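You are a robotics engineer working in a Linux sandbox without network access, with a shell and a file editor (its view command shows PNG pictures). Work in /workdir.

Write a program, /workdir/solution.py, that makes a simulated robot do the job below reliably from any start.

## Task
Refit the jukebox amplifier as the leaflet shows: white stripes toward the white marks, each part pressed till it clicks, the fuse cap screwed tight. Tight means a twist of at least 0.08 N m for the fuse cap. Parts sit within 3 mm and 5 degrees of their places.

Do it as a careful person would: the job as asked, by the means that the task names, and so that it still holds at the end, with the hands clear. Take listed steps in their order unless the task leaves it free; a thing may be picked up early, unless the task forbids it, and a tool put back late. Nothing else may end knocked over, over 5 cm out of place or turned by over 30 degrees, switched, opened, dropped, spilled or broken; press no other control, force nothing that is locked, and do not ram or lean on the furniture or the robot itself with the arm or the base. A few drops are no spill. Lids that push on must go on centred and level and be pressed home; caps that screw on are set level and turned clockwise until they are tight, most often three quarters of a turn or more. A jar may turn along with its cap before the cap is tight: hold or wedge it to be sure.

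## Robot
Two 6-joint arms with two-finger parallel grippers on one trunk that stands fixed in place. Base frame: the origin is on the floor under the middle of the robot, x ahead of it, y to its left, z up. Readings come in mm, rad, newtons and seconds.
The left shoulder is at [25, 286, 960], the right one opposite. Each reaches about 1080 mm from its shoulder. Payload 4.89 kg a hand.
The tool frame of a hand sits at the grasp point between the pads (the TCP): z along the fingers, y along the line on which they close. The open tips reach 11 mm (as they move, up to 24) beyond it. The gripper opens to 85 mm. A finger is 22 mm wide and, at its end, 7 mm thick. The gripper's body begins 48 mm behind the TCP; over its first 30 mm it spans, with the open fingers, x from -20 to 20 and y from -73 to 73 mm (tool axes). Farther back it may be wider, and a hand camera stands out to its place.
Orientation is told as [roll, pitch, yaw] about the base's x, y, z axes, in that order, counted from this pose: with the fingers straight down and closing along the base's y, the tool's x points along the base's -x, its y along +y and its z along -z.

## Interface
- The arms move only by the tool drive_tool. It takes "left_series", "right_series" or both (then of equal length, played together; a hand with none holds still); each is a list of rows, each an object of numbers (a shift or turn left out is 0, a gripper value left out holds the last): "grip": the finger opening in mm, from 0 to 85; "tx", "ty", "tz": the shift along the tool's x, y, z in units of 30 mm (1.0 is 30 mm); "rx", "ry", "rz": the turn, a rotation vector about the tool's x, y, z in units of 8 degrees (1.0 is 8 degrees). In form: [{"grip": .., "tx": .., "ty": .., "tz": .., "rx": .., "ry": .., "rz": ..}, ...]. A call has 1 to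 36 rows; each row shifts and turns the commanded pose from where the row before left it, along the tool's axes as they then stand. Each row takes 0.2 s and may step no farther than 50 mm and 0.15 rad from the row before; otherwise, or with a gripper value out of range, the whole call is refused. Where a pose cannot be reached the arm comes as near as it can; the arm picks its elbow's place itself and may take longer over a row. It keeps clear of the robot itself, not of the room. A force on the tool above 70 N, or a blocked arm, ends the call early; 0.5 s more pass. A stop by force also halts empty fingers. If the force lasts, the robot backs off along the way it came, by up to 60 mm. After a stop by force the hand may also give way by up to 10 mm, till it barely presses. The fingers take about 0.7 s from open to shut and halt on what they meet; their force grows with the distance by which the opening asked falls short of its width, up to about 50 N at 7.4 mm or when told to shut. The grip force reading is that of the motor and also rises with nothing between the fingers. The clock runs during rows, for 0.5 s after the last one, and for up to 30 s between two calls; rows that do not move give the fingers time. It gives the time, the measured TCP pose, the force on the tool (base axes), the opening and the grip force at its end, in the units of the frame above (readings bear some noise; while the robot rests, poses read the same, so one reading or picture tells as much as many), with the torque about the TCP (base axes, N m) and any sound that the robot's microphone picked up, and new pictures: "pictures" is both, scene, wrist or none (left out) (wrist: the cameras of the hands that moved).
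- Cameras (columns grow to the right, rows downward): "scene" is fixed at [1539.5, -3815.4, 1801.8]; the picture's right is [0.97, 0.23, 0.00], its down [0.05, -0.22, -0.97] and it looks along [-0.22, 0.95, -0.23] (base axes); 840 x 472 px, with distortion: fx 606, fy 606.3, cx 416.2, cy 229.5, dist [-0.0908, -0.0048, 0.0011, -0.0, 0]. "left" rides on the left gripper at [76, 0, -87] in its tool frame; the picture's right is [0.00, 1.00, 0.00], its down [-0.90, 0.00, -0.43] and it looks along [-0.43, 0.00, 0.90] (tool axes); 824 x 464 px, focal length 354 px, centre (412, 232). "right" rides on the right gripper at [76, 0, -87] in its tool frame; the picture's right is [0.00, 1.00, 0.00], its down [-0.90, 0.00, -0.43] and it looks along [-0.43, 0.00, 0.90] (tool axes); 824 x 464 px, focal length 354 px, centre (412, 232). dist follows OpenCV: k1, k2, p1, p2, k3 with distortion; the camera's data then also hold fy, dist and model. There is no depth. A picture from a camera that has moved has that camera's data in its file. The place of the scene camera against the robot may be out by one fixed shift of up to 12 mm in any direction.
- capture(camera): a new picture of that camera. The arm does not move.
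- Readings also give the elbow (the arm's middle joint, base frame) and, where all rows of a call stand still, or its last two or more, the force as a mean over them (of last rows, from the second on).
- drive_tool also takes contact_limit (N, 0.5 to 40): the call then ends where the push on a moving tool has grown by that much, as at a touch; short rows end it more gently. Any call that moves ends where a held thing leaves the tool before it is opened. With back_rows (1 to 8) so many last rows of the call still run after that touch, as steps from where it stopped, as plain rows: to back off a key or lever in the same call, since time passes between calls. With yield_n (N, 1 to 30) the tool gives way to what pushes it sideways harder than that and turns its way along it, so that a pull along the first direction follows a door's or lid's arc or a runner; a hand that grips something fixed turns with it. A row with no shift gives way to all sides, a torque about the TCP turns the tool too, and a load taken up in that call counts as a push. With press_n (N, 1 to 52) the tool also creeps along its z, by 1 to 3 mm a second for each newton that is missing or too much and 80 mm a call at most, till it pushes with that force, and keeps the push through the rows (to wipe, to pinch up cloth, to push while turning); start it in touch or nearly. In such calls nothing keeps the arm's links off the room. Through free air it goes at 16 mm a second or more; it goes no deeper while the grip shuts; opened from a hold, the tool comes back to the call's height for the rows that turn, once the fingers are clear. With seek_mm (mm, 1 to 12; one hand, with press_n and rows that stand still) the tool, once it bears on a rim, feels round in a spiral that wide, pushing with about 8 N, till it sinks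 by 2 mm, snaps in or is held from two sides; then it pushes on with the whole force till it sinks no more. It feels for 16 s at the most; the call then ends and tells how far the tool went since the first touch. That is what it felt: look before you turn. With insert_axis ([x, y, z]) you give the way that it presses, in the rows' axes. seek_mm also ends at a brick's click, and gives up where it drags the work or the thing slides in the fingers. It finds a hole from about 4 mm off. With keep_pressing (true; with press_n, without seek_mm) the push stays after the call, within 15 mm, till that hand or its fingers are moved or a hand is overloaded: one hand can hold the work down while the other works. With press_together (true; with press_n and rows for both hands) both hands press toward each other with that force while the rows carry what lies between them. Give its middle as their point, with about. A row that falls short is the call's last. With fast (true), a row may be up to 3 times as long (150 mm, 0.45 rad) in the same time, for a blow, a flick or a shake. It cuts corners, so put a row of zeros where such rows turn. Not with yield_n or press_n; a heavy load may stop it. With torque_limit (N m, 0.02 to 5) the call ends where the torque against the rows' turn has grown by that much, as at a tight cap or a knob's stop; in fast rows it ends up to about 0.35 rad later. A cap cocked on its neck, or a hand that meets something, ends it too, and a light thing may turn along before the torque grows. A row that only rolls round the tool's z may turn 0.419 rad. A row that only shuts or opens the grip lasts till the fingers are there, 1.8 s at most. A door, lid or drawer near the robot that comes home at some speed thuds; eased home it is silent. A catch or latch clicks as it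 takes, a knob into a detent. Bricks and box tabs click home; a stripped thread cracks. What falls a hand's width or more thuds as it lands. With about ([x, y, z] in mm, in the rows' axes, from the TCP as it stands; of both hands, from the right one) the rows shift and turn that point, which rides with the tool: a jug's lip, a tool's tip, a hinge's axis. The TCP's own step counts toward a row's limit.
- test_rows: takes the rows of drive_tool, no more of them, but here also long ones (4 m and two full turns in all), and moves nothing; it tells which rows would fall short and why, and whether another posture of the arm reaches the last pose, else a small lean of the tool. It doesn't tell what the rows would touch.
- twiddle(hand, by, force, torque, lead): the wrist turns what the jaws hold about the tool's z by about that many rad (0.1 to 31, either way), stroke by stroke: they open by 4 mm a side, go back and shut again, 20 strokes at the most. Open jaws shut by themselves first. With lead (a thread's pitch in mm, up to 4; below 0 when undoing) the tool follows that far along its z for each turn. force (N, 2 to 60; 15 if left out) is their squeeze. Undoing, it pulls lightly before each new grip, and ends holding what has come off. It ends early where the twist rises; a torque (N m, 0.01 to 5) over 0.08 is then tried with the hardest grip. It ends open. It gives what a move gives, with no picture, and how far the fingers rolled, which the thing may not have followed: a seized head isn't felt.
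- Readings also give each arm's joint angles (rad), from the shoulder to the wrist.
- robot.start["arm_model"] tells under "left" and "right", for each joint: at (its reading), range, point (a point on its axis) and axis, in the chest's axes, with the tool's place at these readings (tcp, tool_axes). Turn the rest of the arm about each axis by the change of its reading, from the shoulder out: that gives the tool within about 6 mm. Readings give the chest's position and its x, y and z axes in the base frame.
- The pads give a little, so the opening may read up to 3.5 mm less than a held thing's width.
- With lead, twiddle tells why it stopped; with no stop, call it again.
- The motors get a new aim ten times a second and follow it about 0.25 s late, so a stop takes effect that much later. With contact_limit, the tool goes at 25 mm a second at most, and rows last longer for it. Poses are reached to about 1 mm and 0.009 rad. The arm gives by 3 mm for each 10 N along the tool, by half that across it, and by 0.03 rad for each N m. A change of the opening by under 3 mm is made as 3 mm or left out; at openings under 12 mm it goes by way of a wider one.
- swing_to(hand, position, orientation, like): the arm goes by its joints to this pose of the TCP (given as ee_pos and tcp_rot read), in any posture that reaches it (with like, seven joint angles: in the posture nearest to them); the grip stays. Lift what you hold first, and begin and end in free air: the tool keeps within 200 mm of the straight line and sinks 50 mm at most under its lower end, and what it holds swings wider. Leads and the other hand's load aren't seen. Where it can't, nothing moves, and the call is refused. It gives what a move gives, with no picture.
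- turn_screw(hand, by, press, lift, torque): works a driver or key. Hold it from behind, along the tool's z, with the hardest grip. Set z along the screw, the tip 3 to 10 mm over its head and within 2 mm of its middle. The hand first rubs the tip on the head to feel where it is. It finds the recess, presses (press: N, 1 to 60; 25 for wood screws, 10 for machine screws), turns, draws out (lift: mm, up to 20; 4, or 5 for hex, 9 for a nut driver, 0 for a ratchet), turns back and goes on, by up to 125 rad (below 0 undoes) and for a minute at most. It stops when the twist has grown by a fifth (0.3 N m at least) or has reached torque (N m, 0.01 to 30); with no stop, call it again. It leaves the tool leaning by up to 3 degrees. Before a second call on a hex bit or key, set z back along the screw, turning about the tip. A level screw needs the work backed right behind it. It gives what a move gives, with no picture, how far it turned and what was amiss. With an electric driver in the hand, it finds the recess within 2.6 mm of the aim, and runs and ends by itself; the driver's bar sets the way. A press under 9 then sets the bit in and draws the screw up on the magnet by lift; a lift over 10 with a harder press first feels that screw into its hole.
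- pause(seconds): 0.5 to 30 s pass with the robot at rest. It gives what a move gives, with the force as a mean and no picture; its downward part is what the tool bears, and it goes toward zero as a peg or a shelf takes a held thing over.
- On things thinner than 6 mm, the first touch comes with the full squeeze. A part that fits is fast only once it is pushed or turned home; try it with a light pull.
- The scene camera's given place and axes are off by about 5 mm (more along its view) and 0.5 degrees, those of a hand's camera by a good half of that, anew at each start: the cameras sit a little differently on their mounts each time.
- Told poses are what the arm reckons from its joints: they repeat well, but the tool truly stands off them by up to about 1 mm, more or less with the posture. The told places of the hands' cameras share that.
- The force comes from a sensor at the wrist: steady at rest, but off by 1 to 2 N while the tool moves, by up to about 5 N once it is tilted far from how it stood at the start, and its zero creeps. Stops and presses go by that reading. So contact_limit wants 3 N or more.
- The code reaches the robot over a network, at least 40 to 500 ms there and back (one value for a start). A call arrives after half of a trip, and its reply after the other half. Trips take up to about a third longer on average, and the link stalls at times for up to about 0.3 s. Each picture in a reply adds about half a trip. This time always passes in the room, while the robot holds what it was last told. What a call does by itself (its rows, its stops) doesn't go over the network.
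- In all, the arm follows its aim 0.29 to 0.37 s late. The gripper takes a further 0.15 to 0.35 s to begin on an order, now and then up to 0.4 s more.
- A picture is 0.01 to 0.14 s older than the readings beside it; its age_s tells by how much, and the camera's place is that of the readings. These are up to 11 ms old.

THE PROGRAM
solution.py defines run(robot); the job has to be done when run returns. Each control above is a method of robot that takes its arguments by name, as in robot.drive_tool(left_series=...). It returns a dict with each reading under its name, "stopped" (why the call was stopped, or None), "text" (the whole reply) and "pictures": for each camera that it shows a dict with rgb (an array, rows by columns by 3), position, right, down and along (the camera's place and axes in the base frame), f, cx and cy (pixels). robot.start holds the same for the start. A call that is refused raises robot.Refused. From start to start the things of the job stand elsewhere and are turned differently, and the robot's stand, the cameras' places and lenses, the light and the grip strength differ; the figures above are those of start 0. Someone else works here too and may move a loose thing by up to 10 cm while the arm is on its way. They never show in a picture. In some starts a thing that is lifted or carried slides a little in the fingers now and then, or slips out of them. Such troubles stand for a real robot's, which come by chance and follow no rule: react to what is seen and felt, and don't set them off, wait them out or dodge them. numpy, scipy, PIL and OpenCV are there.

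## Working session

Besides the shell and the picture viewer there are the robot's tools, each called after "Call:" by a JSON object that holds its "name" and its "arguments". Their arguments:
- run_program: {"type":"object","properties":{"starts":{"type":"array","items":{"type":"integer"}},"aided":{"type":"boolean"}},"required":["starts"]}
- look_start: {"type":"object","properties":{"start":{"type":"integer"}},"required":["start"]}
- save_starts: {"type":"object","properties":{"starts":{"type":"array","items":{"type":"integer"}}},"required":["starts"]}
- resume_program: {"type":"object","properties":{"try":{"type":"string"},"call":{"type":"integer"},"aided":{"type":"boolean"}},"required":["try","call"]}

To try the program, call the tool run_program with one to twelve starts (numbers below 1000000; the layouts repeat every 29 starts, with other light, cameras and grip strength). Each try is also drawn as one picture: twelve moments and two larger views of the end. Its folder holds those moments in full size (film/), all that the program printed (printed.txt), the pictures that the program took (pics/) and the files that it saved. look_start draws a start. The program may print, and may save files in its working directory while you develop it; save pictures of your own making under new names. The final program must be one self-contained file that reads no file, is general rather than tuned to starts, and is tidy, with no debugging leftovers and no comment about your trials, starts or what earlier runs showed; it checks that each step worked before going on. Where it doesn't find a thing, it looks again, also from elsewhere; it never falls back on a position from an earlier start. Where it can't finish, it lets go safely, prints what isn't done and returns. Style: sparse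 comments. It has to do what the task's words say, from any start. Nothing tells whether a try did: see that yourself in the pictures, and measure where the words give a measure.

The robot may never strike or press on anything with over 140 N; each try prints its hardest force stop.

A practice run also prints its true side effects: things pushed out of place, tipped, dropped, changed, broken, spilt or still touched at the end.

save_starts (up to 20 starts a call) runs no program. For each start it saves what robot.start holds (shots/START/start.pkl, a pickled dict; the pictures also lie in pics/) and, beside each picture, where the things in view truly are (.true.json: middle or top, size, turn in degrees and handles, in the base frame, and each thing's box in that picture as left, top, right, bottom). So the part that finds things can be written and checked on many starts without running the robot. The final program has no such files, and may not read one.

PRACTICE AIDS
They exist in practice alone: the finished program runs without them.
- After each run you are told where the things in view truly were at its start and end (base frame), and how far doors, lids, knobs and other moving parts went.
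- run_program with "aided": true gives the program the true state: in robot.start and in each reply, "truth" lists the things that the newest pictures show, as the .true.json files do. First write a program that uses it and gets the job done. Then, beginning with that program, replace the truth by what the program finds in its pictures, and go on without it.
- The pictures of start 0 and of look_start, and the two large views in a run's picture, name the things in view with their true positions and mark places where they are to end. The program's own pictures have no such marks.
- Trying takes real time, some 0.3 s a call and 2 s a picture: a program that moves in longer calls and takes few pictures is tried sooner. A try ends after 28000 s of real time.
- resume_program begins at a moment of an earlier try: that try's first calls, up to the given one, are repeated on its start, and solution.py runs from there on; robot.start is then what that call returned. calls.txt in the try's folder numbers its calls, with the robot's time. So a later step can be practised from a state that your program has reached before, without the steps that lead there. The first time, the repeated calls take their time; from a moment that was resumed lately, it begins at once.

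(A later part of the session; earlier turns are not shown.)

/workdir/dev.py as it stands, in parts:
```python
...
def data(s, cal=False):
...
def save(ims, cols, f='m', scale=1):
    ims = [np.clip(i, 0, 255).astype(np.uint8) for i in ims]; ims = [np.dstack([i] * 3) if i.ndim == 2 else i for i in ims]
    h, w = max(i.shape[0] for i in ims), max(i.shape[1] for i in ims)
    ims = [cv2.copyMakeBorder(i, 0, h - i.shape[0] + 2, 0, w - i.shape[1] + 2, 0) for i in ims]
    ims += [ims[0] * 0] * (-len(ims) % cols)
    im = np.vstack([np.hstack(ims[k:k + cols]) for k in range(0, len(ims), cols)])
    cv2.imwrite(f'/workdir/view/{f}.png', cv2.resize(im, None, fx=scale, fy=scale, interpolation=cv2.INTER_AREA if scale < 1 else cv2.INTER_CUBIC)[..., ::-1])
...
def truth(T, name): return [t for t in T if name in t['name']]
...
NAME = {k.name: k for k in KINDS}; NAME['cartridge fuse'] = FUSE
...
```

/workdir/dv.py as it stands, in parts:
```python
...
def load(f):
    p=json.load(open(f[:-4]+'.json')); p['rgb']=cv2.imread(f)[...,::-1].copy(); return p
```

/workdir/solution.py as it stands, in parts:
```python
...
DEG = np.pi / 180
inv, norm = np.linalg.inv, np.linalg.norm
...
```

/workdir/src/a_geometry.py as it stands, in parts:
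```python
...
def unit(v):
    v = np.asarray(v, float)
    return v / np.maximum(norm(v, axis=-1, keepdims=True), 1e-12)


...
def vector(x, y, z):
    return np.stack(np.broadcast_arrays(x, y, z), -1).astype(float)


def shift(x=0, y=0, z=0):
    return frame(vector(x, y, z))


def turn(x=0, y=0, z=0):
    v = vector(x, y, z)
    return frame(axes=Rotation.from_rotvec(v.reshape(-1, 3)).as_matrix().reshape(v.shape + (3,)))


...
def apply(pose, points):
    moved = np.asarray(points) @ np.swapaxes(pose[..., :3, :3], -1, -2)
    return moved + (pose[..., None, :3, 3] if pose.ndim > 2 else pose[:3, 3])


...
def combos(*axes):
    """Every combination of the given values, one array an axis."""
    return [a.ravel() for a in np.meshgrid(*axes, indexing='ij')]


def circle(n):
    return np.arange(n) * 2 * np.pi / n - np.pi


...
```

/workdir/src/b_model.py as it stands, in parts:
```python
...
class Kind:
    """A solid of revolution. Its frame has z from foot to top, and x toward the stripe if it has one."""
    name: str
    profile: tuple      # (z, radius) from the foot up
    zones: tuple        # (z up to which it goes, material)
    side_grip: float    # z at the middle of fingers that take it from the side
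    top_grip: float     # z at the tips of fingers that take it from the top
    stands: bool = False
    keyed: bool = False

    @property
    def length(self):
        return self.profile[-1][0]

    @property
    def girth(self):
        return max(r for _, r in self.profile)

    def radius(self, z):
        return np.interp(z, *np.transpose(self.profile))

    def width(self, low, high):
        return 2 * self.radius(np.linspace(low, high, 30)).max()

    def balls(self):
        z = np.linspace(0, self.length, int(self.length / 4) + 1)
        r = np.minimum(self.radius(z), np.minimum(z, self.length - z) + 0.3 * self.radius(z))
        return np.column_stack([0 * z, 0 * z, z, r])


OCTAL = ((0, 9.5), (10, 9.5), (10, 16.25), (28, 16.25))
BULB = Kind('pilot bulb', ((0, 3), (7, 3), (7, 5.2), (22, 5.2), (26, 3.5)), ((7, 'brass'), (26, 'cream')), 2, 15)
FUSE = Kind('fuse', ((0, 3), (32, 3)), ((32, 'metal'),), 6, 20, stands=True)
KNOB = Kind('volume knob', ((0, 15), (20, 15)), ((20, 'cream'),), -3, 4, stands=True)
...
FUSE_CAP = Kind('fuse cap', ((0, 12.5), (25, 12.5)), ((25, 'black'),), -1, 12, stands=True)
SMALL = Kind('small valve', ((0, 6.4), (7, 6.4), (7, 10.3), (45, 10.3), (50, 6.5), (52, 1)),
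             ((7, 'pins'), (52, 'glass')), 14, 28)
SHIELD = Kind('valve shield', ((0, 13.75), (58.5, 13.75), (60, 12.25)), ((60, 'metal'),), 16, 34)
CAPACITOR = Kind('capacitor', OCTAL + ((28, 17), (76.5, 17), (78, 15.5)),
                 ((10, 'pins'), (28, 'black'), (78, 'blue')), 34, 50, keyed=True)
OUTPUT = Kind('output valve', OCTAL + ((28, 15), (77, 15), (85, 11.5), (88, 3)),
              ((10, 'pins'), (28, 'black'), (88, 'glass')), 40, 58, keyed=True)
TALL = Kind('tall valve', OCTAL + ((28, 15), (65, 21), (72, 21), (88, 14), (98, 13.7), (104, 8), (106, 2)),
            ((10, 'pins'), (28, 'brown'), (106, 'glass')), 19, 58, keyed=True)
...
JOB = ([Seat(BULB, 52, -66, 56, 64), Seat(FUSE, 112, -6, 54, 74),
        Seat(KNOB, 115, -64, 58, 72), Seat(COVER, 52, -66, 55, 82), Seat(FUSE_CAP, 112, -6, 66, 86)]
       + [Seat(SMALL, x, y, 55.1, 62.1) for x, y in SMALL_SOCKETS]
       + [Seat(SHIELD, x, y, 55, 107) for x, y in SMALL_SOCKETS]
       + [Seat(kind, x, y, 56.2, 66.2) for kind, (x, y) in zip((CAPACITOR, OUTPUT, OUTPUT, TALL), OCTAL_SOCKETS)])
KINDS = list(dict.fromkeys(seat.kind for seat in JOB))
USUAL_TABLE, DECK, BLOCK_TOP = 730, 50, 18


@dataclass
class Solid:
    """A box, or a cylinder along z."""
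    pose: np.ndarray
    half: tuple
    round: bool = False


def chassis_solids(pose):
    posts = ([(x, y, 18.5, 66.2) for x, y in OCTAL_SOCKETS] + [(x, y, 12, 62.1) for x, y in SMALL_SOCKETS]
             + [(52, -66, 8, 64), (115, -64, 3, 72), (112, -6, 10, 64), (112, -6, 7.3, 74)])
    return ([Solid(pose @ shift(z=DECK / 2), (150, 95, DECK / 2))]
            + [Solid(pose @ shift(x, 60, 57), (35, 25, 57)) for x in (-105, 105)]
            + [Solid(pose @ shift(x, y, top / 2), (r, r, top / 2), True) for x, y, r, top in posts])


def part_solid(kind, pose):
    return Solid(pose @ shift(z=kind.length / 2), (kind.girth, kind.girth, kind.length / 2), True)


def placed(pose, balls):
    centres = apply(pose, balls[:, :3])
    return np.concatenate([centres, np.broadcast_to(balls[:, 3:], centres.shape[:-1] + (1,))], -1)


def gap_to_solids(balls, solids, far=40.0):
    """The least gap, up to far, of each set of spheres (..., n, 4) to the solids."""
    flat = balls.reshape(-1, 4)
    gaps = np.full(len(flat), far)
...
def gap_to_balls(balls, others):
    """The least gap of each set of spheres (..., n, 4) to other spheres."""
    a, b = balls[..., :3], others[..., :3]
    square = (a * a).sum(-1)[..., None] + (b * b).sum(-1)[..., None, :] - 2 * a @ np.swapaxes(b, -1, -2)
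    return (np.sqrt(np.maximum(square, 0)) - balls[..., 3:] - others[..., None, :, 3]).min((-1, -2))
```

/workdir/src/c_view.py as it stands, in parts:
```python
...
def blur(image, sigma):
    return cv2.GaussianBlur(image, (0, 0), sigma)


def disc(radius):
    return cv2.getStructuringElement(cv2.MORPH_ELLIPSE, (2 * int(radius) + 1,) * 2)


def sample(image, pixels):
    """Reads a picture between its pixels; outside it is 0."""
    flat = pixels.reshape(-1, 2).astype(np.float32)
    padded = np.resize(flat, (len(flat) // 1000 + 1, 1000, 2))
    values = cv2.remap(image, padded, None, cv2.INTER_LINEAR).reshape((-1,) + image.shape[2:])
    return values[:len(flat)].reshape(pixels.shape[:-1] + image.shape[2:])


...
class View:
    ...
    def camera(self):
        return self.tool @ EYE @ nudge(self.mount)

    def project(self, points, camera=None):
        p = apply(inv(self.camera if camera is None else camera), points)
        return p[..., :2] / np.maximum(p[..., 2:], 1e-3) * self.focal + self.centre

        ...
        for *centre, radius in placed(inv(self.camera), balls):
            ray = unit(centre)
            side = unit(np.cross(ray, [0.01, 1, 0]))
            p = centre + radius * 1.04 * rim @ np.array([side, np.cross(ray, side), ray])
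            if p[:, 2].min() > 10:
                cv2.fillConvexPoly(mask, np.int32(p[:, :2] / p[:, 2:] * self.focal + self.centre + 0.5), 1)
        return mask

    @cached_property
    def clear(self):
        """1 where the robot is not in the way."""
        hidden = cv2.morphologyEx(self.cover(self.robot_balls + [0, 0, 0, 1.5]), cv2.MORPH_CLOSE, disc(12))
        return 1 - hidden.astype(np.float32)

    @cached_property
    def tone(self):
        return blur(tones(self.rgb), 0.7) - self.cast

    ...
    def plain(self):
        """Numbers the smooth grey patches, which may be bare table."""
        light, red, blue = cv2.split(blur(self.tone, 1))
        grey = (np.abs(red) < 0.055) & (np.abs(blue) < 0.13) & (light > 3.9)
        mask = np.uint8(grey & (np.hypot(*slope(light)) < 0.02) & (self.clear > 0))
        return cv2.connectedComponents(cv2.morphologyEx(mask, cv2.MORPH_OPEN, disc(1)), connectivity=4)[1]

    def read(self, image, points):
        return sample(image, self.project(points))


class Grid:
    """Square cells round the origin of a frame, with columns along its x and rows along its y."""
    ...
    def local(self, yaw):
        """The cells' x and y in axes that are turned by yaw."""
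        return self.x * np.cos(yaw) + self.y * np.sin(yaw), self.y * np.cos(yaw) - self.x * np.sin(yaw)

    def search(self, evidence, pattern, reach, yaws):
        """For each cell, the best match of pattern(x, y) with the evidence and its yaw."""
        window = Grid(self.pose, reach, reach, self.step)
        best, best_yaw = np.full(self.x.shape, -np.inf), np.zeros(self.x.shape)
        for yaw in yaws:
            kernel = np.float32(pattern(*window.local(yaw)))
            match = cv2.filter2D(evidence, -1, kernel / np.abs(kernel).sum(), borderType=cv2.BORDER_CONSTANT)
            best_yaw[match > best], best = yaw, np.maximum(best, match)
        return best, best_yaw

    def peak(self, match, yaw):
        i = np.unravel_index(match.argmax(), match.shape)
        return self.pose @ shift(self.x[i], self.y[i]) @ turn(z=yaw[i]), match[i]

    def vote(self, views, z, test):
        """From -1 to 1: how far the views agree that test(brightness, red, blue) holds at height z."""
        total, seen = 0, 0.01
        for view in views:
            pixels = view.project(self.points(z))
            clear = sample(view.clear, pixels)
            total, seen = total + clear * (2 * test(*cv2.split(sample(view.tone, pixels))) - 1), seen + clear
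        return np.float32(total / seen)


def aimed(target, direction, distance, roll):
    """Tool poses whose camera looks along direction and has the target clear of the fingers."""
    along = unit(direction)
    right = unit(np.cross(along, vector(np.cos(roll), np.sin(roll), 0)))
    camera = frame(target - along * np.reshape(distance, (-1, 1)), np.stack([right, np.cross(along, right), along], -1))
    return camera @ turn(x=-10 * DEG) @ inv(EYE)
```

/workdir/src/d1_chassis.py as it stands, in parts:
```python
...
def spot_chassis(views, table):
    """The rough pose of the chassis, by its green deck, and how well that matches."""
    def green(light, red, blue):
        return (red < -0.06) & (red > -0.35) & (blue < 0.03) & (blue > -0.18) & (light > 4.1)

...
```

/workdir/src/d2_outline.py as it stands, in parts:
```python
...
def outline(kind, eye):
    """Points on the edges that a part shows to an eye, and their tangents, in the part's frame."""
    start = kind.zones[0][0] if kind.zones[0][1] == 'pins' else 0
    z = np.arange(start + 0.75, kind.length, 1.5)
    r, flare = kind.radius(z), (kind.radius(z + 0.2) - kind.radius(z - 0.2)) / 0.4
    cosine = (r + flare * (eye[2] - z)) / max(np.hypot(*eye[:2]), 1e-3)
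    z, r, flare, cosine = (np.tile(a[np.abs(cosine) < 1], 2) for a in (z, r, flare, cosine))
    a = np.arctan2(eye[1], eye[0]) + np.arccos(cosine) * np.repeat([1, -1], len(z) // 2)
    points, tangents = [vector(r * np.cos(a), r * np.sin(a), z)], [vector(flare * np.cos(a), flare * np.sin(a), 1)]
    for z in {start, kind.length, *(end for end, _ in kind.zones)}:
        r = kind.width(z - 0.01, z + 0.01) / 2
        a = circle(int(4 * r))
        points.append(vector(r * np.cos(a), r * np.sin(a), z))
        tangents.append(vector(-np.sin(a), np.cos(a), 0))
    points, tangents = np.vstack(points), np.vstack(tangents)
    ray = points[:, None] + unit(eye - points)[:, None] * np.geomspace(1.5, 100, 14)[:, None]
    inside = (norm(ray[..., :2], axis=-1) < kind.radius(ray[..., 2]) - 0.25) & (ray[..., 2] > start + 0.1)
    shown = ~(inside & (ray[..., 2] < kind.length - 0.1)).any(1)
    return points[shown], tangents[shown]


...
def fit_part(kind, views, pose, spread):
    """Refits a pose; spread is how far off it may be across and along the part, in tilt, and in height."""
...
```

View /workdir/view/m.png

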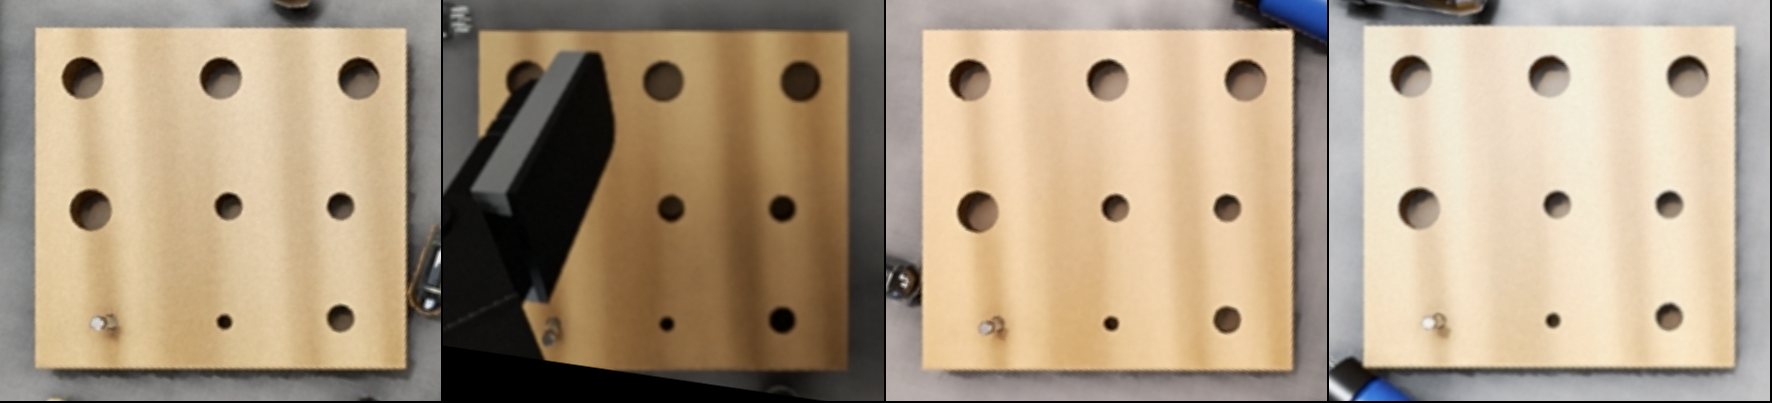

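```bash
cd /workdir && python - <<'E'
s=open('src/b_model.py').read()
s=s.replace('''    stands: bool = False
    keyed: bool = False
''','''    rings: tuple = ()   # (z, radius) of further circles that show
    flat: bool = False  # stands on its foot
    keyed: bool = False
''').replace("6, 20, stands=True)","6, 20)").replace("stands=True","flat=True")
s=s.replace("14, 28)","14, 28, rings=((15, 8.3), (37, 8.3)))").replace("16, 34)","16, 34, rings=((60, 4), (58.5, 13.75)))")
s=s.replace("((0, 3), (7, 3), (7, 5.2), (22, 5.2), (26, 3.5))","((0, 3), (7, 3), (7, 5), (22, 5), (26, 3))")
s=s.replace('''USUAL_TABLE, DECK, BLOCK_TOP = 730, 50, 18
''','''USUAL_TABLE, DECK, BLOCK_TOP = 730, 50, 18

# The valve block's holes: x, y, radius, and the height of the foot of a part that stands in it.
BLOCK_HOLES = {OUTPUT: ((-69, 61, 10.5, 8), (-65, -5, 10.5, 8)), TALL: ((0, 61, 10.5, 8),),
               CAPACITOR: ((69, 60, 10.5, 8),), SMALL: ((4, -4, 7, 11), (60, -4, 7, 11), (60, -60, 7, 11)),
               BULB: ((2, -62, 3.7, 11),), FUSE: ((-55, -62, 3.7, 4),)}

# Log brightness against the table, red and blue against green; then how far each may stray.
MATERIALS = {'glass': ((-0.8, 0, 0), (0.5, 0.12, 0.12)), 'pins': ((-0.5, 0, 0), (0.7, 0.12, 0.12)),
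             'metal': ((0.1, 0, 0), (0.55, 0.08, 0.08)), 'black': ((-1.6, 0, 0), (0.8, 0.15, 0.15)),
             'blue': ((-0.45, -0.55, 0.55), (0.7, 0.3, 0.3)), 'brown': ((-1, 0.5, -0.25), (0.6, 0.25, 0.2)),
             'red': ((-0.9, 1.5, 0.05), (0.7, 0.7, 0.25)), 'cream': ((0.35, 0.02, -0.13), (0.35, 0.08, 0.15)),
             'brass': ((-0.3, 0.12, -0.4), (0.6, 0.2, 0.35))}


@dataclass(eq=False)
class Part:
    kind: Kind
    pose: np.ndarray

    @property
    def centre(self):
        return apply(self.pose, [0, 0, self.kind.length / 2])

    def balls(self):
        return placed(self.pose, self.kind.balls())

    def solid(self):
        half = (self.kind.girth, self.kind.girth, self.kind.length / 2)
        return Solid(self.pose @ shift(z=half[2]), half, True)
''')
s=s.replace('''def part_solid(kind, pose):
    return Solid(pose @ shift(z=kind.length / 2), (kind.girth, kind.girth, kind.length / 2), True)
''','''def leaflet_solids(pose):
    return [Solid(pose @ shift(0, side * 48, 132) @ turn(x=side * 20 * DEG), (218, 5, 145)) for side in (-1, 1)]
''')
s=s.replace('''    round: bool = False

''','''    round: bool = False

    def points(self):
        return apply(self.pose, vector(*combos(*[np.linspace(-h, h, 5) for h in self.half])))

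''')
open('src/b_model.py','w').write(s)
s=open('src/d2_outline.py').read()
s=s.replace('''    for z in {start, kind.length, *(end for end, _ in kind.zones)}:
        r = kind.width(z - 0.01, z + 0.01) / 2
        a = circle''','''    rims = [(z, kind.width(z - 0.01, z + 0.01) / 2) for z in {start, *(end for end, _ in kind.zones)}]
    for z, r in rims + list(kind.rings):
        a = circle''')
s=s.replace('''    shown = ~(inside & (ray[..., 2] < kind.length - 0.1)).any(1)
''','''    behind_glass = norm(points[:, :2], axis=1) < kind.radius(points[:, 2]) - 1
    shown = ~(inside & (ray[..., 2] < kind.length - 0.1)).any(1)
    shown |= behind_glass & (points[:, 2] < kind.length) & (points[:, :2] @ eye[:2] > 0)
''')
open('src/d2_outline.py','w').write(s)
s=open('src/c_view.py').read()
s=s.replace('''    @cached_property
    def clear(self):''','''    def unhidden(self, solids):
        """1 where neither the robot nor one of the solids shows."""
        mask = self.clear.copy()
        for solid in solids:
            points = solid.points()
            points = points[apply(inv(self.camera), points)[:, 2] > 20]
            if len(points):
                cv2.fillConvexPoly(mask, cv2.convexHull(np.int32(self.project(points))), 0)
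        return mask

    @cached_property
    def clear(self):''')
open('src/c_view.py','w').write(s)
E
cat > src/d3_scene.py <<'E'
# ---------------------------------------------------------------- the scene

CLUTTER_TOP = 28


def likeness(tone, material):
    middle, spread = np.float32(MATERIALS[material])
    return np.exp(-0.5 * (((tone - middle) / spread) ** 2).sum(-1) ** 2 / 2)


def rectangle(x, y, half_x, half_y):
    outside = np.maximum(np.abs(x) - half_x, np.abs(y) - half_y)
    return (outside < 0) * (outside > -40) - 1.0 * ((outside > 0) & (outside < 25))


def lying(kind, place):
    """The pose of a part that lies with its middle over place, its top toward that frame's x."""
    return place @ shift(z=kind.girth) @ turn(y=np.pi / 2) @ shift(z=-kind.length / 2)


def overlap(a, b):
    return gap_to_balls(a.balls(), b.balls()) < -0.6 * min(a.kind.girth, b.kind.girth)


class Scene:
    """What is known of the table and the things on it."""

    def __init__(self):
        self.table, self.chassis, self.block, self.grid = USUAL_TABLE, None, None, None
        self.leaflets, self.parts, self.fitted = [], [], []

    def furniture(self):
        if self.grid is None:
            return [Solid(shift(900, 0, self.table), (650, 1500, 255))]
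        solids = chassis_solids(self.chassis) + [s for pose in self.leaflets for s in leaflet_solids(pose)]
        solids += [Part(seat.kind, self.chassis @ seat.pose()).solid() for seat in self.fitted]
        if self.block is not None:
            solids.append(Solid(self.block @ shift(z=BLOCK_TOP / 2), (93.5, 86, BLOCK_TOP / 2)))
        return solids

    def solids(self, ignore=()):
        return self.furniture() + [part.solid() for part in self.parts if part not in ignore]

    def gaps(self, balls, ignore=()):
        gaps = gap_to_solids(balls, self.solids(ignore))
        if 'table' not in ignore:
            gaps = np.minimum(gaps, (balls[..., 2] - balls[..., 3]).min(-1) - self.table)
        if 'clutter' not in ignore and self.grid is not None:
            gaps = np.minimum(gaps, self.clutter_gaps(balls))
        return gaps

    def clutter_gaps(self, balls):
        aside = sample(self.clutter, self.grid.cells(balls[..., :3]))
        above = balls[..., 2] - self.table - CLUTTER_TOP
        gaps = np.where((aside > 0) & (above > 0), np.hypot(aside, above), np.maximum(aside, above))
        return (gaps - balls[..., 3]).min(-1)

    def in_sight(self, eyes, point, ignore=()):
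        """Whether nothing that is known stands between each eye and the point."""
        ray = point + unit(eyes - point)[..., None, :] * np.arange(16, 300, 8)[:, None]
        beyond = np.arange(16, 300, 8) > norm(eyes - point, axis=-1)[..., None]
        return gap_to_solids(np.concatenate([ray, -1000.0 * beyond[..., None]], -1), self.solids(ignore), 3) > 2

    def covered(self, solids, margin):
        mask = np.zeros(self.grid.x.shape, np.uint8)
        for solid in solids:
            cv2.fillConvexPoly(mask, cv2.convexHull(np.int32(self.grid.cells(solid.points()) + 0.5)), 1)
        return cv2.dilate(mask, disc(margin / self.grid.step)) > 0

    def bench(self):
        """The chassis frame, turned so that its y points away from the robot."""
        return self.chassis @ turn(z=np.pi * (self.chassis[:2, 1] @ self.chassis[:2, 3] < 0))

    def lay_out(self, views):
        """Maps the bare table, the leaflets and the block."""
        grid = self.grid = Grid(self.bench() @ shift(100, -20), 600, 400, 2)
        agreed = grid.vote(views, 0, lambda view: view.plain > 0) > 0.9
        _, patches, sizes, _ = cv2.connectedComponentsWithStats(
            cv2.morphologyEx(np.uint8(agreed), cv2.MORPH_OPEN, disc(3)), connectivity=4)
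        self.bare = (patches > 0) & (sizes[patches, 4] * grid.step ** 2 > 20000)
        shown = grid.vote(views, 0, self.bare_pixels)
        self.bare = grid.vote(views, 0, self.bare_pixels) > -0.99
        self.bare &= shown != 0

        behind = apply(inv(self.bench()), grid.points())[..., 1] > 170
        evidence = np.float32((shown != 0) - 2.0 * self.bare)
        match, yaw = grid.search(evidence, lambda x, y: rectangle(x, y, 212, 98), 260, np.arange(-12, 13, 1.5) * DEG)
        self.leaflets = []
        for _ in range(2):
            self.leaflets.append(grid.peak(np.where(behind, match, -1), yaw)[0])
            behind &= norm(grid.points() - self.leaflets[-1][:3, 3], axis=-1) > 420
        self.find_block(views)

    def find_block(self, views):
        def wooden(view):
            light, red, blue = cv2.split(view.tone)
            return (red - blue > 0.15) & (red > 0) & (red < 0.5) & (light > 4.2)

        def top(x, y):
            pattern = rectangle(x, y, 92.5, 85)
            for hole_x, hole_y, radius, _ in itertools.chain(*BLOCK_HOLES.values()):
                pattern[np.hypot(x - hole_x, y - hole_y) < radius] = -3
            return pattern

        evidence = self.grid.vote(views, BLOCK_TOP, wooden)
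        pose, _ = self.grid.peak(*self.grid.search(evidence, top, 160, circle(60)))
        close = Grid(pose, 180, 180, 1)
        yaws = np.arange(-5, 5.1, 0.5) * DEG
        pose, match = close.peak(*close.search(close.vote(views, BLOCK_TOP, wooden), top, 130, yaws))
        self.block, self.block_match = pose if match > 0.5 else None, match

    def bare_pixels(self, view):
        """The plain patches of a picture that lie on what is known to be bare table."""
        cells = np.float32(view.project(self.grid.points()[::2, ::2]))
        patch = cv2.remap(np.float32(view.plain), cells, None, cv2.INTER_NEAREST).astype(int).ravel()
        count = view.plain.max() + 1
        good = np.bincount(patch, self.bare[::2, ::2].ravel(), count) > 0.3 * np.bincount(patch, None, count) + 20
        return good[view.plain] & (view.plain > 0)

    def propose(self, views, kinds, grid):
        """Yields the parts that the colours on the grid suggest, each with how well they match."""
        layers, weights = [], []
        for view in views:
            bare = np.float32(self.bare_pixels(view))
            if bare.sum() > 2000:
                small = cv2.resize(cv2.merge([bare * view.tone[..., 0], bare]), None, fx=0.1, fy=0.1, interpolation=3)
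                light, share = cv2.split(cv2.resize(blur(small, 3) + 0.01 * small.mean((0, 1)), bare.shape[::-1]))
                tone = view.tone - (light / share)[..., None] * np.float32([1, 0, 0])
                layers.append((view, np.dstack([blur(tone, 1), bare]), view.unhidden(self.furniture())))

        for kind in kinds:
            height = 0.8 * kind.length if kind.flat else kind.girth
            points, materials = grid.points(height), {name for _, name in kind.zones}
            maps, total = dict.fromkeys(materials | {'bare'}, 0), 1e-3
            for view, layer, shown in layers:
                pixels, ray = view.project(points), view.camera[:3, 3] - points
                weight = sample(shown, pixels) * np.float32((ray[..., 2] ** 2 * 300 / (ray * ray).sum(-1) ** 1.5) ** 3)
                seen = sample(layer, pixels)
                total, maps['bare'] = total + weight, maps['bare'] + weight * seen[..., 3]
                for name in materials:
                    maps[name] = maps[name] + weight * (1 - seen[..., 3]) * likeness(seen[..., :3], name)
            match, yaw = grid.search([maps[name] / total for name in maps], footprint(kind, list(maps)),
                                     kind.length / 2 + 20, [0] if kind.flat else circle(24))
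            for _ in range(sum(seat.kind is kind for seat in JOB) + 2):
                place, best = grid.peak(match, yaw)
                if best < 0.5:
                    break
                match[norm(points - place[:3, 3], axis=-1) < 0.4 * kind.length + kind.girth] = 0
                yield Part(kind, place if kind.flat else lying(kind, place)), best


def footprint(kind, names):
    """Where each of the named materials shows, from above, on a part that rests at the origin."""
    def pattern(x, y):
        z = x + kind.length / 2
        inside = np.hypot(x, y) < kind.girth if kind.flat else (np.abs(x) < kind.length / 2) & (np.abs(y) < kind.radius(z))
        away = ndimage.distance_transform_edt(~inside) * np.hypot(x[0, 1] - x[0, 0], y[0, 1] - y[0, 0])
        zone = np.searchsorted([end for end, _ in kind.zones[:-1]], z)
        masks = {name: inside & (zone == k) for k, (_, name) in enumerate(kind.zones)}
        masks = {name: mask / mask.sum() ** 0.5 for name, mask in masks.items()}
        ring = (away > 5) & (away < 12)
        masks['bare'] = ring / ring.sum() * 0.5 * sum(mask.sum() for mask in masks.values())
        return [masks[name] for name in names]
    return pattern


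E
python - <<'E'
s=open('/workdir/src/c_view.py').read()
a=s.index("    def search(self"); b=s.index("    def peak(")
s=s[:a]+'''    def search(self, evidence, pattern, reach, yaws):
        """For each cell, the best match of the layers of pattern(x, y) with those of the evidence, and its yaw."""
        window = Grid(self.pose, reach, reach, self.step)
        layers = np.float32(evidence).reshape(-1, *self.x.shape)
        best, best_yaw = np.full(self.x.shape, -np.inf), np.zeros(self.x.shape)
        for yaw in yaws:
            kernels = np.float32(pattern(*window.local(yaw))).reshape(-1, *window.x.shape)
            match = sum(cv2.filter2D(layer, -1, kernel, borderType=cv2.BORDER_CONSTANT)
                        for layer, kernel in zip(layers, kernels / np.abs(kernels).sum()))
            best_yaw[match > best], best = yaw, np.maximum(best, match)
        return best, best_yaw

'''+s[b:]
a=s.index("    def vote(self"); b=s.index("def aimed(")
s=s[:a]+'''    def vote(self, views, z, test):
        """From -1 to 1: how far the views agree that the cells at height z lie in the pixels test(view)."""
        total, seen, points = 0, 1e-4, self.points(z)
        for view in views:
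            yes, clear = cv2.split(view.read(cv2.merge([view.clear * test(view), view.clear]), points))
            total, seen = total + 2 * yes - clear, seen + clear
        return total / seen


'''+s[b:]
open('/workdir/src/c_view.py','w').write(s)
s=open('/workdir/src/d1_chassis.py').read()
s=s.replace('''    def green(light, red, blue):
''','''    def green(view):
        light, red, blue = cv2.split(view.tone)
''')
open('/workdir/src/d1_chassis.py','w').write(s)
E
cat > t/a.py <<'E'
from dev import *
GT=pickle.load(open('data/gt.pkl','rb')); R=[]
def err(P,t):
    d=inv(shift(*t['centre'][:2],730)@turn(z=t['yaw']*DEG))@P; return '%5.1f %5.1f %6.1f'%(*d[:2,3],np.arctan2(d[1,0],d[0,0])/DEG)
for s in map(int,sys.argv[1:]) if sys.argv[1:] else range(29):
    V,T,C=data(s,True); V=[v for t,v in V if t!='calib']; t0=time.time()
    S=Scene(); S.chassis=C; S.table=C[2,3]; S.lay_out(V); t1=time.time()
    L=truth(T,'amplifier leaflet'); B=truth(T,'block')
    print(s,[err(p,L[0]) for p in S.leaflets] if L else '', err(S.block,B[0]) if B and S.block is not None else '','%.2f'%S.block_match,end=' ')
    found=set()
    for p,m in S.propose(V,KINDS,S.grid):
        vs=sorted([v for v in V if v.read(v.clear,p.balls()[:,:3]).min()>.99 and S.in_sight(v.camera[:3,3],p.centre)],key=lambda v:norm(v.camera[:3,3]-p.centre))[:3]
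        P,sc=fit_part(p.kind,vs,p.pose,(3,.02 if p.kind.flat else .1,.7)) if vs else (p.pose,0); p.pose=P
        g=[i for i,g in enumerate(GT[s]) if NAME[g[0]] is p.kind and norm(np.array(g[4]['centre'])-p.centre)<8]; found|=set(g)
        R.append((s,p.kind.name,bool(g),m,sc,GT[s][g[0]][2][:3,2]@P[:3,2] if g else 0,p.centre))
    print('%.1f %.1f'%(t1-t0,time.time()-t1),'missed',[(g[0],g[4]['tilt']) for i,g in enumerate(GT[s]) if i not in found and 'cartr' not in g[0]])
pickle.dump(R,open('/tmp/R.pkl','wb'))
for k in KINDS:
    for ok in (1,0):
        a=np.array([r[3:6] for r in R if r[1]==k.name and r[2]==ok])
        if len(a): print('%-13s'%k.name,ok,len(a),*[np.percentile(x,[0,10,50] if ok else [50,90,100]) for x in (a[:,0],a[:,1],a[:,0]*a[:,1])],(a[:,2]<0).sum())
E
./py t/a.py 0 8
```

```text
0 [' -6.8  -1.7    1.0', '629.6 -14.8    1.0']  -0.1   0.7   -0.0 0.82 2.9 11.0 missed [('valve shield', 90), ('small valve', 90)]
8 [' -3.1  -3.2    0.2', '687.6 -46.6    0.2']  -0.5   0.1    0.2 0.86 2.4 11.0 missed [('valve shield', 90), ('valve shield', 90), ('valve shield', 90)]
pilot bulb    1 2 [0.71 0.72 0.75] [0.51 0.53 0.61] [0.37 0.39 0.47] 0
pilot bulb    0 4 [0.62 0.64 0.65] [0.14 0.22 0.25] [0.09 0.14 0.16] 0
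fuse          0 6 [0.82 0.83 0.84] [0.28 0.33 0.35] [0.23 0.27 0.29] 0
volume knob   1 2 [0.78 0.78 0.79] [0.74 0.74 0.76] [0.57 0.58 0.6 ] 0
volume knob   0 4 [0.65 0.68 0.69] [0.07 0.2  0.26] [0.05 0.14 0.18] 0
lamp cover    1 2 [0.7  0.71 0.74] [0.81 0.82 0.84] [0.57 0.58 0.62] 0
lamp cover    0 2 [0.59 0.61 0.62] [0.34 0.34 0.34] [0.2  0.2  0.21] 0
fuse cap      1 3 [0.68 0.7  0.76] [0.36 0.45 0.81] [0.24 0.32 0.62] 0
fuse cap      0 3 [0.65 0.65 0.65] [0.24 0.27 0.28] [0.15 0.17 0.18] 0
small valve   1 5 [0.72 0.73 0.75] [0.39 0.43 0.51] [0.28 0.32 0.42] 2
small valve   0 5 [0.73 0.73 0.74] [0.22 0.27 0.3 ] [0.16 0.2  0.21] 0
valve shield  1 2 [0.76 0.76 0.77] [0.48 0.49 0.51] [0.38 0.38 0.4 ] 1
valve shield  0 8 [0.74 0.78 0.78] [0.12 0.37 0.46] [0.09 0.26 0.33] 0
capacitor     1 2 [0.55 0.56 0.6 ] [0.7  0.71 0.73] [0.39 0.4  0.44] 0
capacitor     0 3 [0.56 0.58 0.59] [0.18 0.19 0.2 ] [0.09 0.11 0.11] 0
output valve  1 4 [0.69 0.69 0.7 ] [0.61 0.61 0.62] [0.42 0.42 0.43] 0
output valve  0 4 [0.62 0.64 0.64] [0.23 0.26 0.27] [0.14 0.17 0.17] 0
tall valve    1 2 [0.62 0.63 0.65] [0.55 0.56 0.57] [0.34 0.35 0.37] 0
tall valve    0 4 [0.57 0.6  0.61] [0.3  0.37 0.39] [0.17 0.21 0.22] 0
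```

```bash
cd /workdir && python - <<'E'
s=open('/workdir/src/d3_scene.py').read()
s=s.replace('''        for kind in kinds:
            height''','''        occupied = sample(np.float32(self.occupied()), self.grid.cells(grid.points())) > 0.5
        for kind in kinds:
            height''')
s=s.replace('''            for _ in range(sum(seat.kind is kind''','''            match[~occupied] = 0
            for _ in range(sum(seat.kind is kind''')
s=s.replace('''    def bench(self):''','''    def occupied(self):
        """The cells of the table that are neither bare nor under furniture."""
        top = np.zeros(self.bare.shape, np.uint8)
        cv2.fillConvexPoly(top, cv2.convexHull(cv2.findNonZero(np.uint8(self.bare))), 1)
        return (top > 0) & ~self.bare & ~self.covered(self.furniture(), 4)

    def bench(self):''')
s=s.replace('''        shown = grid.vote(views, 0, self.bare_pixels)
        self.bare = grid.vote(views, 0, self.bare_pixels) > -0.99
        self.bare &= shown != 0
''','''        shown = grid.vote(views, 0, lambda view: 1) > 0.5
        self.bare = shown & (grid.vote(views, 0, self.bare_pixels) > -0.9)
''').replace("(shown != 0) - 2.0","shown - 2.0")
open('/workdir/src/d3_scene.py','w').write(s)
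E
./py t/a.py $(seq 0 2 28) > /tmp/o1 & ./py t/a.py $(seq 1 2 27) >/tmp/o2; wait; cat /tmp/o1 /tmp/o2
```

```text
0 [' -8.8  -1.8    1.0', '629.6 -14.8    1.0']  -0.1   0.7   -0.0 0.82 1.9 11.6 missed [('valve shield', 90), ('small valve', 90)]
2 ['  9.1  -3.6    0.9', '645.6 -27.9    8.4']   0.5   0.1   -0.1 0.81 2.3 10.9 missed [('valve shield', 90), ('valve shield', 90), ('tall valve', 98)]
4 ['  1.3   0.7   -1.5', '678.4 -44.9    0.0']  -0.3   0.7    0.0 0.74 2.1 11.0 missed []
6 [' -3.3  -1.5   -1.4', '662.0 -37.7   -1.4']  -0.3  -1.1   -0.4 0.70 2.3 11.7 missed [('capacitor', 0)]
8 [' -1.1  -3.3    0.2', '687.6 -46.6    0.2']  -0.5   0.1    0.2 0.86 2.0 10.5 missed [('valve shield', 90), ('valve shield', 90), ('valve shield', 90)]
10 ['  5.9  -2.2    0.8', '692.9 -41.1    0.8']   0.4   0.1    1.3 0.80 2.1 10.9 missed [('small valve', 90), ('valve shield', 90), ('small valve', 90), ('valve shield', 90)]
12 [' -2.0  -2.7   -1.1', '719.2 -68.4   -4.1']   0.2  -1.5   -0.1 0.77 2.2 11.7 missed [('valve shield', 90), ('valve shield', 90)]
14 [' -5.1  -3.8    0.3', '657.0 -27.9    0.3']  -0.3   1.2    0.3 0.79 2.5 11.5 missed [('tall valve', 0)]
16 ['  0.5  -2.9    0.7', '641.6   0.3   15.7']  -0.7   0.0    0.2 0.84 2.1 11.8 missed [('valve shield', 90), ('valve shield', 90), ('fuse cap', 0)]
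18   0.85 2.1 11.3 missed []
20 [' -5.2  -3.7   -0.0', '698.0 -41.2    1.5']  -0.6   0.1    0.5 0.78 2.2 11.1 missed [('tall valve', 85), ('fuse cap', 0)]
22   0.75 2.1 10.4 missed [('fuse cap', 0)]
24 [' -3.7   0.3   -0.8', '416.9  -7.4   -0.8']   0.3   0.0    0.2 0.75 2.0 10.8 missed [('small valve', 90)]
26 [' -2.3  -3.8   -0.9', '617.1 -59.8   -2.4']  -0.2  -1.2    0.1 0.79 2.0 10.6 missed [('valve shield', 90)]
28 [' -0.6  -3.0   -0.3', '709.2 -58.6   -4.8']  -0.6  -0.5    0.2 0.79 1.9 10.1 missed [('valve shield', 90), ('output valve', 0)]
pilot bulb    1 15 [0.64 0.73 0.79] [0.51 0.64 0.67] [0.37 0.45 0.52] 0
pilot bulb    0 30 [0.59 0.63 0.63] [0.2  0.24 0.36] [0.11 0.14 0.21] 0
fuse          0 45 [0.81 0.84 0.94] [0.26 0.36 0.44] [0.21 0.29 0.36] 0
volume knob   1 15 [0.64 0.68 0.76] [0.66 0.72 0.75] [0.47 0.49 0.57] 0
volume knob   0 20 [0.54 0.58 0.61] [0.25 0.34 0.35] [0.14 0.18 0.21] 0
lamp cover    1 15 [0.67 0.7  0.73] [0.61 0.69 0.79] [0.45 0.51 0.57] 3
lamp cover    0 15 [0.63 0.68 0.7 ] [0.34 0.45 0.54] [0.21 0.27 0.35] 0
fuse cap      1 14 [0.61 0.62 0.7 ] [0.3  0.47 0.83] [0.19 0.31 0.58] 0
fuse cap      0 31 [0.64 0.66 0.68] [0.45 0.51 0.55] [0.29 0.33 0.34] 0
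small valve   1 41 [0.71 0.75 0.81] [0.39 0.47 0.55] [0.28 0.38 0.45] 18
small valve   0 34 [0.73 0.76 0.8 ] [0.27 0.35 0.38] [0.2  0.25 0.29] 0
valve shield  1 31 [0.65 0.72 0.78] [0.23 0.28 0.5 ] [0.16 0.2  0.4 ] 21
valve shield  0 44 [0.69 0.75 0.82] [0.15 0.32 0.46] [0.1  0.23 0.33] 0
capacitor     1 14 [0.55 0.61 0.66] [0.64 0.67 0.72] [0.39 0.4  0.48] 0
capacitor     0 28 [0.52 0.56 0.59] [0.15 0.23 0.38] [0.08 0.12 0.19] 0
output valve  1 29 [0.63 0.67 0.72] [0.5  0.55 0.6 ] [0.32 0.39 0.44] 0
output valve  0 31 [0.62 0.69 0.74] [0.25 0.35 0.36] [0.16 0.24 0.26] 0
tall valve    1 12 [0.62 0.66 0.68] [0.49 0.55 0.61] [0.34 0.35 0.42] 0
tall valve    0 32 [0.58 0.63 0.68] [0.28 0.36 0.43] [0.17 0.24 0.26] 0
1   0.79 2.1 11.1 missed [('valve shield', 90), ('fuse cap', 0)]
3 [' -2.3  -2.7   -0.8', '665.8 -14.1    9.7']   0.6  -0.3   -0.3 0.78 2.0 10.9 missed []
5 ['  7.5  -3.5    0.4', '387.4 177.7    9.4']  -0.3   0.2    0.4 0.82 2.5 11.1 missed [('valve shield', 90), ('valve shield', 90), ('fuse cap', 0), ('volume knob', 0)]
7 [' -0.2  -2.5    0.5', '721.0 -53.1   -1.0']  0.63 2.0 11.3 missed []
9 [' -4.6  -0.4    1.2', '698.1 -29.8    2.7']   0.2  -0.4    0.2 0.81 2.2 11.2 missed [('valve shield', 90)]
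11 ['  1.1  -1.6   -0.1', '670.2 -40.3   -1.6']   0.6  -0.4    0.4 0.76 2.0 10.7 missed []
13 [' -6.3  -2.9   -0.9', '568.7 -40.7   -2.4']   0.5   0.0    0.1 0.79 2.0 12.2 missed [('valve shield', 90)]
15 ['  4.6  -2.3   -2.5', '-601.0 -26.4    0.5']  -0.1  -0.4    0.0 0.83 2.6 11.4 missed [('valve shield', 90), ('valve shield', 90), ('fuse cap', 0)]
17   0.81 2.1 11.4 missed []
19 [' -0.2   0.7   -1.1', '720.0 -51.5   -1.1']   0.3   0.0    0.4 0.78 2.3 11.8 missed [('small valve', 90), ('fuse cap', 0)]
21 ['  6.1   3.2   -2.6', '702.6 -44.6    0.4']  -0.3   0.7    0.4 0.84 2.5 12.0 missed []
23 [' -0.1  -4.1    0.2', '743.2 -41.4   -1.3']   0.2  -0.3    0.2 0.85 2.0 10.3 missed [('valve shield', 90), ('valve shield', 90), ('valve shield', 90)]
25 ['  1.5  -4.1    0.4', '696.6 -22.9   10.9']   0.3  -0.4   -0.1 0.84 2.0 11.0 missed [('small valve', 90), ('valve shield', 90), ('valve shield', 90)]
27 ['  0.6  -1.7    0.6', '669.0 -32.2    0.6']   0.4  -0.4    0.6 0.82 2.1 10.8 missed [('valve shield', 90), ('valve shield', 90)]
pilot bulb    1 14 [0.62 0.69 0.8 ] [0.62 0.62 0.71] [0.43 0.5  0.56] 0
pilot bulb    0 28 [0.6  0.63 0.64] [0.22 0.25 0.29] [0.12 0.15 0.16] 0
fuse          0 42 [0.82 0.84 0.84] [0.25 0.36 0.44] [0.2  0.3  0.35] 0
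volume knob   1 13 [0.51 0.69 0.77] [0.59 0.69 0.75] [0.3  0.51 0.58] 0
volume knob   0 18 [0.55 0.65 0.65] [0.15 0.31 0.36] [0.08 0.17 0.19] 0
lamp cover    1 14 [0.66 0.67 0.77] [0.61 0.66 0.8 ] [0.45 0.45 0.63] 4
lamp cover    0 12 [0.65 0.68 0.7 ] [0.39 0.47 0.55] [0.26 0.3  0.36] 0
fuse cap      1 13 [0.6  0.63 0.72] [0.19 0.45 0.8 ] [0.12 0.29 0.58] 0
fuse cap      0 29 [0.64 0.67 0.73] [0.43 0.52 0.56] [0.26 0.34 0.39] 0
small valve   1 40 [0.68 0.74 0.79] [0.35 0.48 0.54] [0.25 0.35 0.43] 15
small valve   0 30 [0.74 0.77 0.77] [0.26 0.36 0.47] [0.19 0.26 0.36] 0
valve shield  1 28 [0.7  0.73 0.78] [0.27 0.34 0.47] [0.21 0.25 0.38] 18
valve shield  0 42 [0.7  0.77 0.8 ] [0.18 0.32 0.42] [0.12 0.24 0.3 ] 0
capacitor     1 14 [0.58 0.63 0.65] [0.46 0.52 0.71] [0.29 0.31 0.49] 0
capacitor     0 21 [0.53 0.57 0.58] [0.16 0.23 0.5 ] [0.09 0.12 0.26] 0
output valve  1 28 [0.63 0.66 0.71] [0.34 0.54 0.6 ] [0.23 0.37 0.43] 0
output valve  0 28 [0.63 0.68 0.69] [0.23 0.34 0.43] [0.15 0.23 0.28] 0
tall valve    1 14 [0.56 0.6  0.67] [0.41 0.54 0.63] [0.24 0.35 0.43] 0
tall valve    0 28 [0.59 0.62 0.67] [0.27 0.37 0.51] [0.16 0.24 0.3 ] 0
```

```bash
cd /workdir && cat > t/b.py <<'E'
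from dev import *
GT=pickle.load(open('data/gt.pkl','rb')); ims=[]
og=Grid.search
for s,k in ((8,SHIELD),(23,SHIELD),(16,FUSE_CAP),(10,SMALL)):
    V,T,C=data(s,True); V=[v for t,v in V if t!='calib']
    Grid.search=og
    S=Scene(); S.chassis=C; S.table=C[2,3]; S.lay_out(V); rec=[]
    def f(self,e,*a): r=og(self,e,*a); rec.append((e,r[0].copy())); return r
    Grid.search=f
    pr=list(S.propose(V,[k],S.grid)); e,m=rec[0]
    a=np.dstack([e[0],e[1],S.occupied()])*255; b=np.dstack([np.clip(m-.4,0,1)*600]*3).astype(np.uint8).copy()
    for p,_ in pr: cv2.circle(b,np.int32(S.grid.cells(p.centre)),12,(255,0,0))
    for g in GT[s]:
        if g[0]==k.name: cv2.circle(b,np.int32(S.grid.cells(np.array(g[4]['centre']))),15,(0,255,0))
    ims+=[a[::-1][60:],b[::-1][60:]]
save(ims,2,scale=1.2)
E
./py t/b.py
```

```text
(no output)
```

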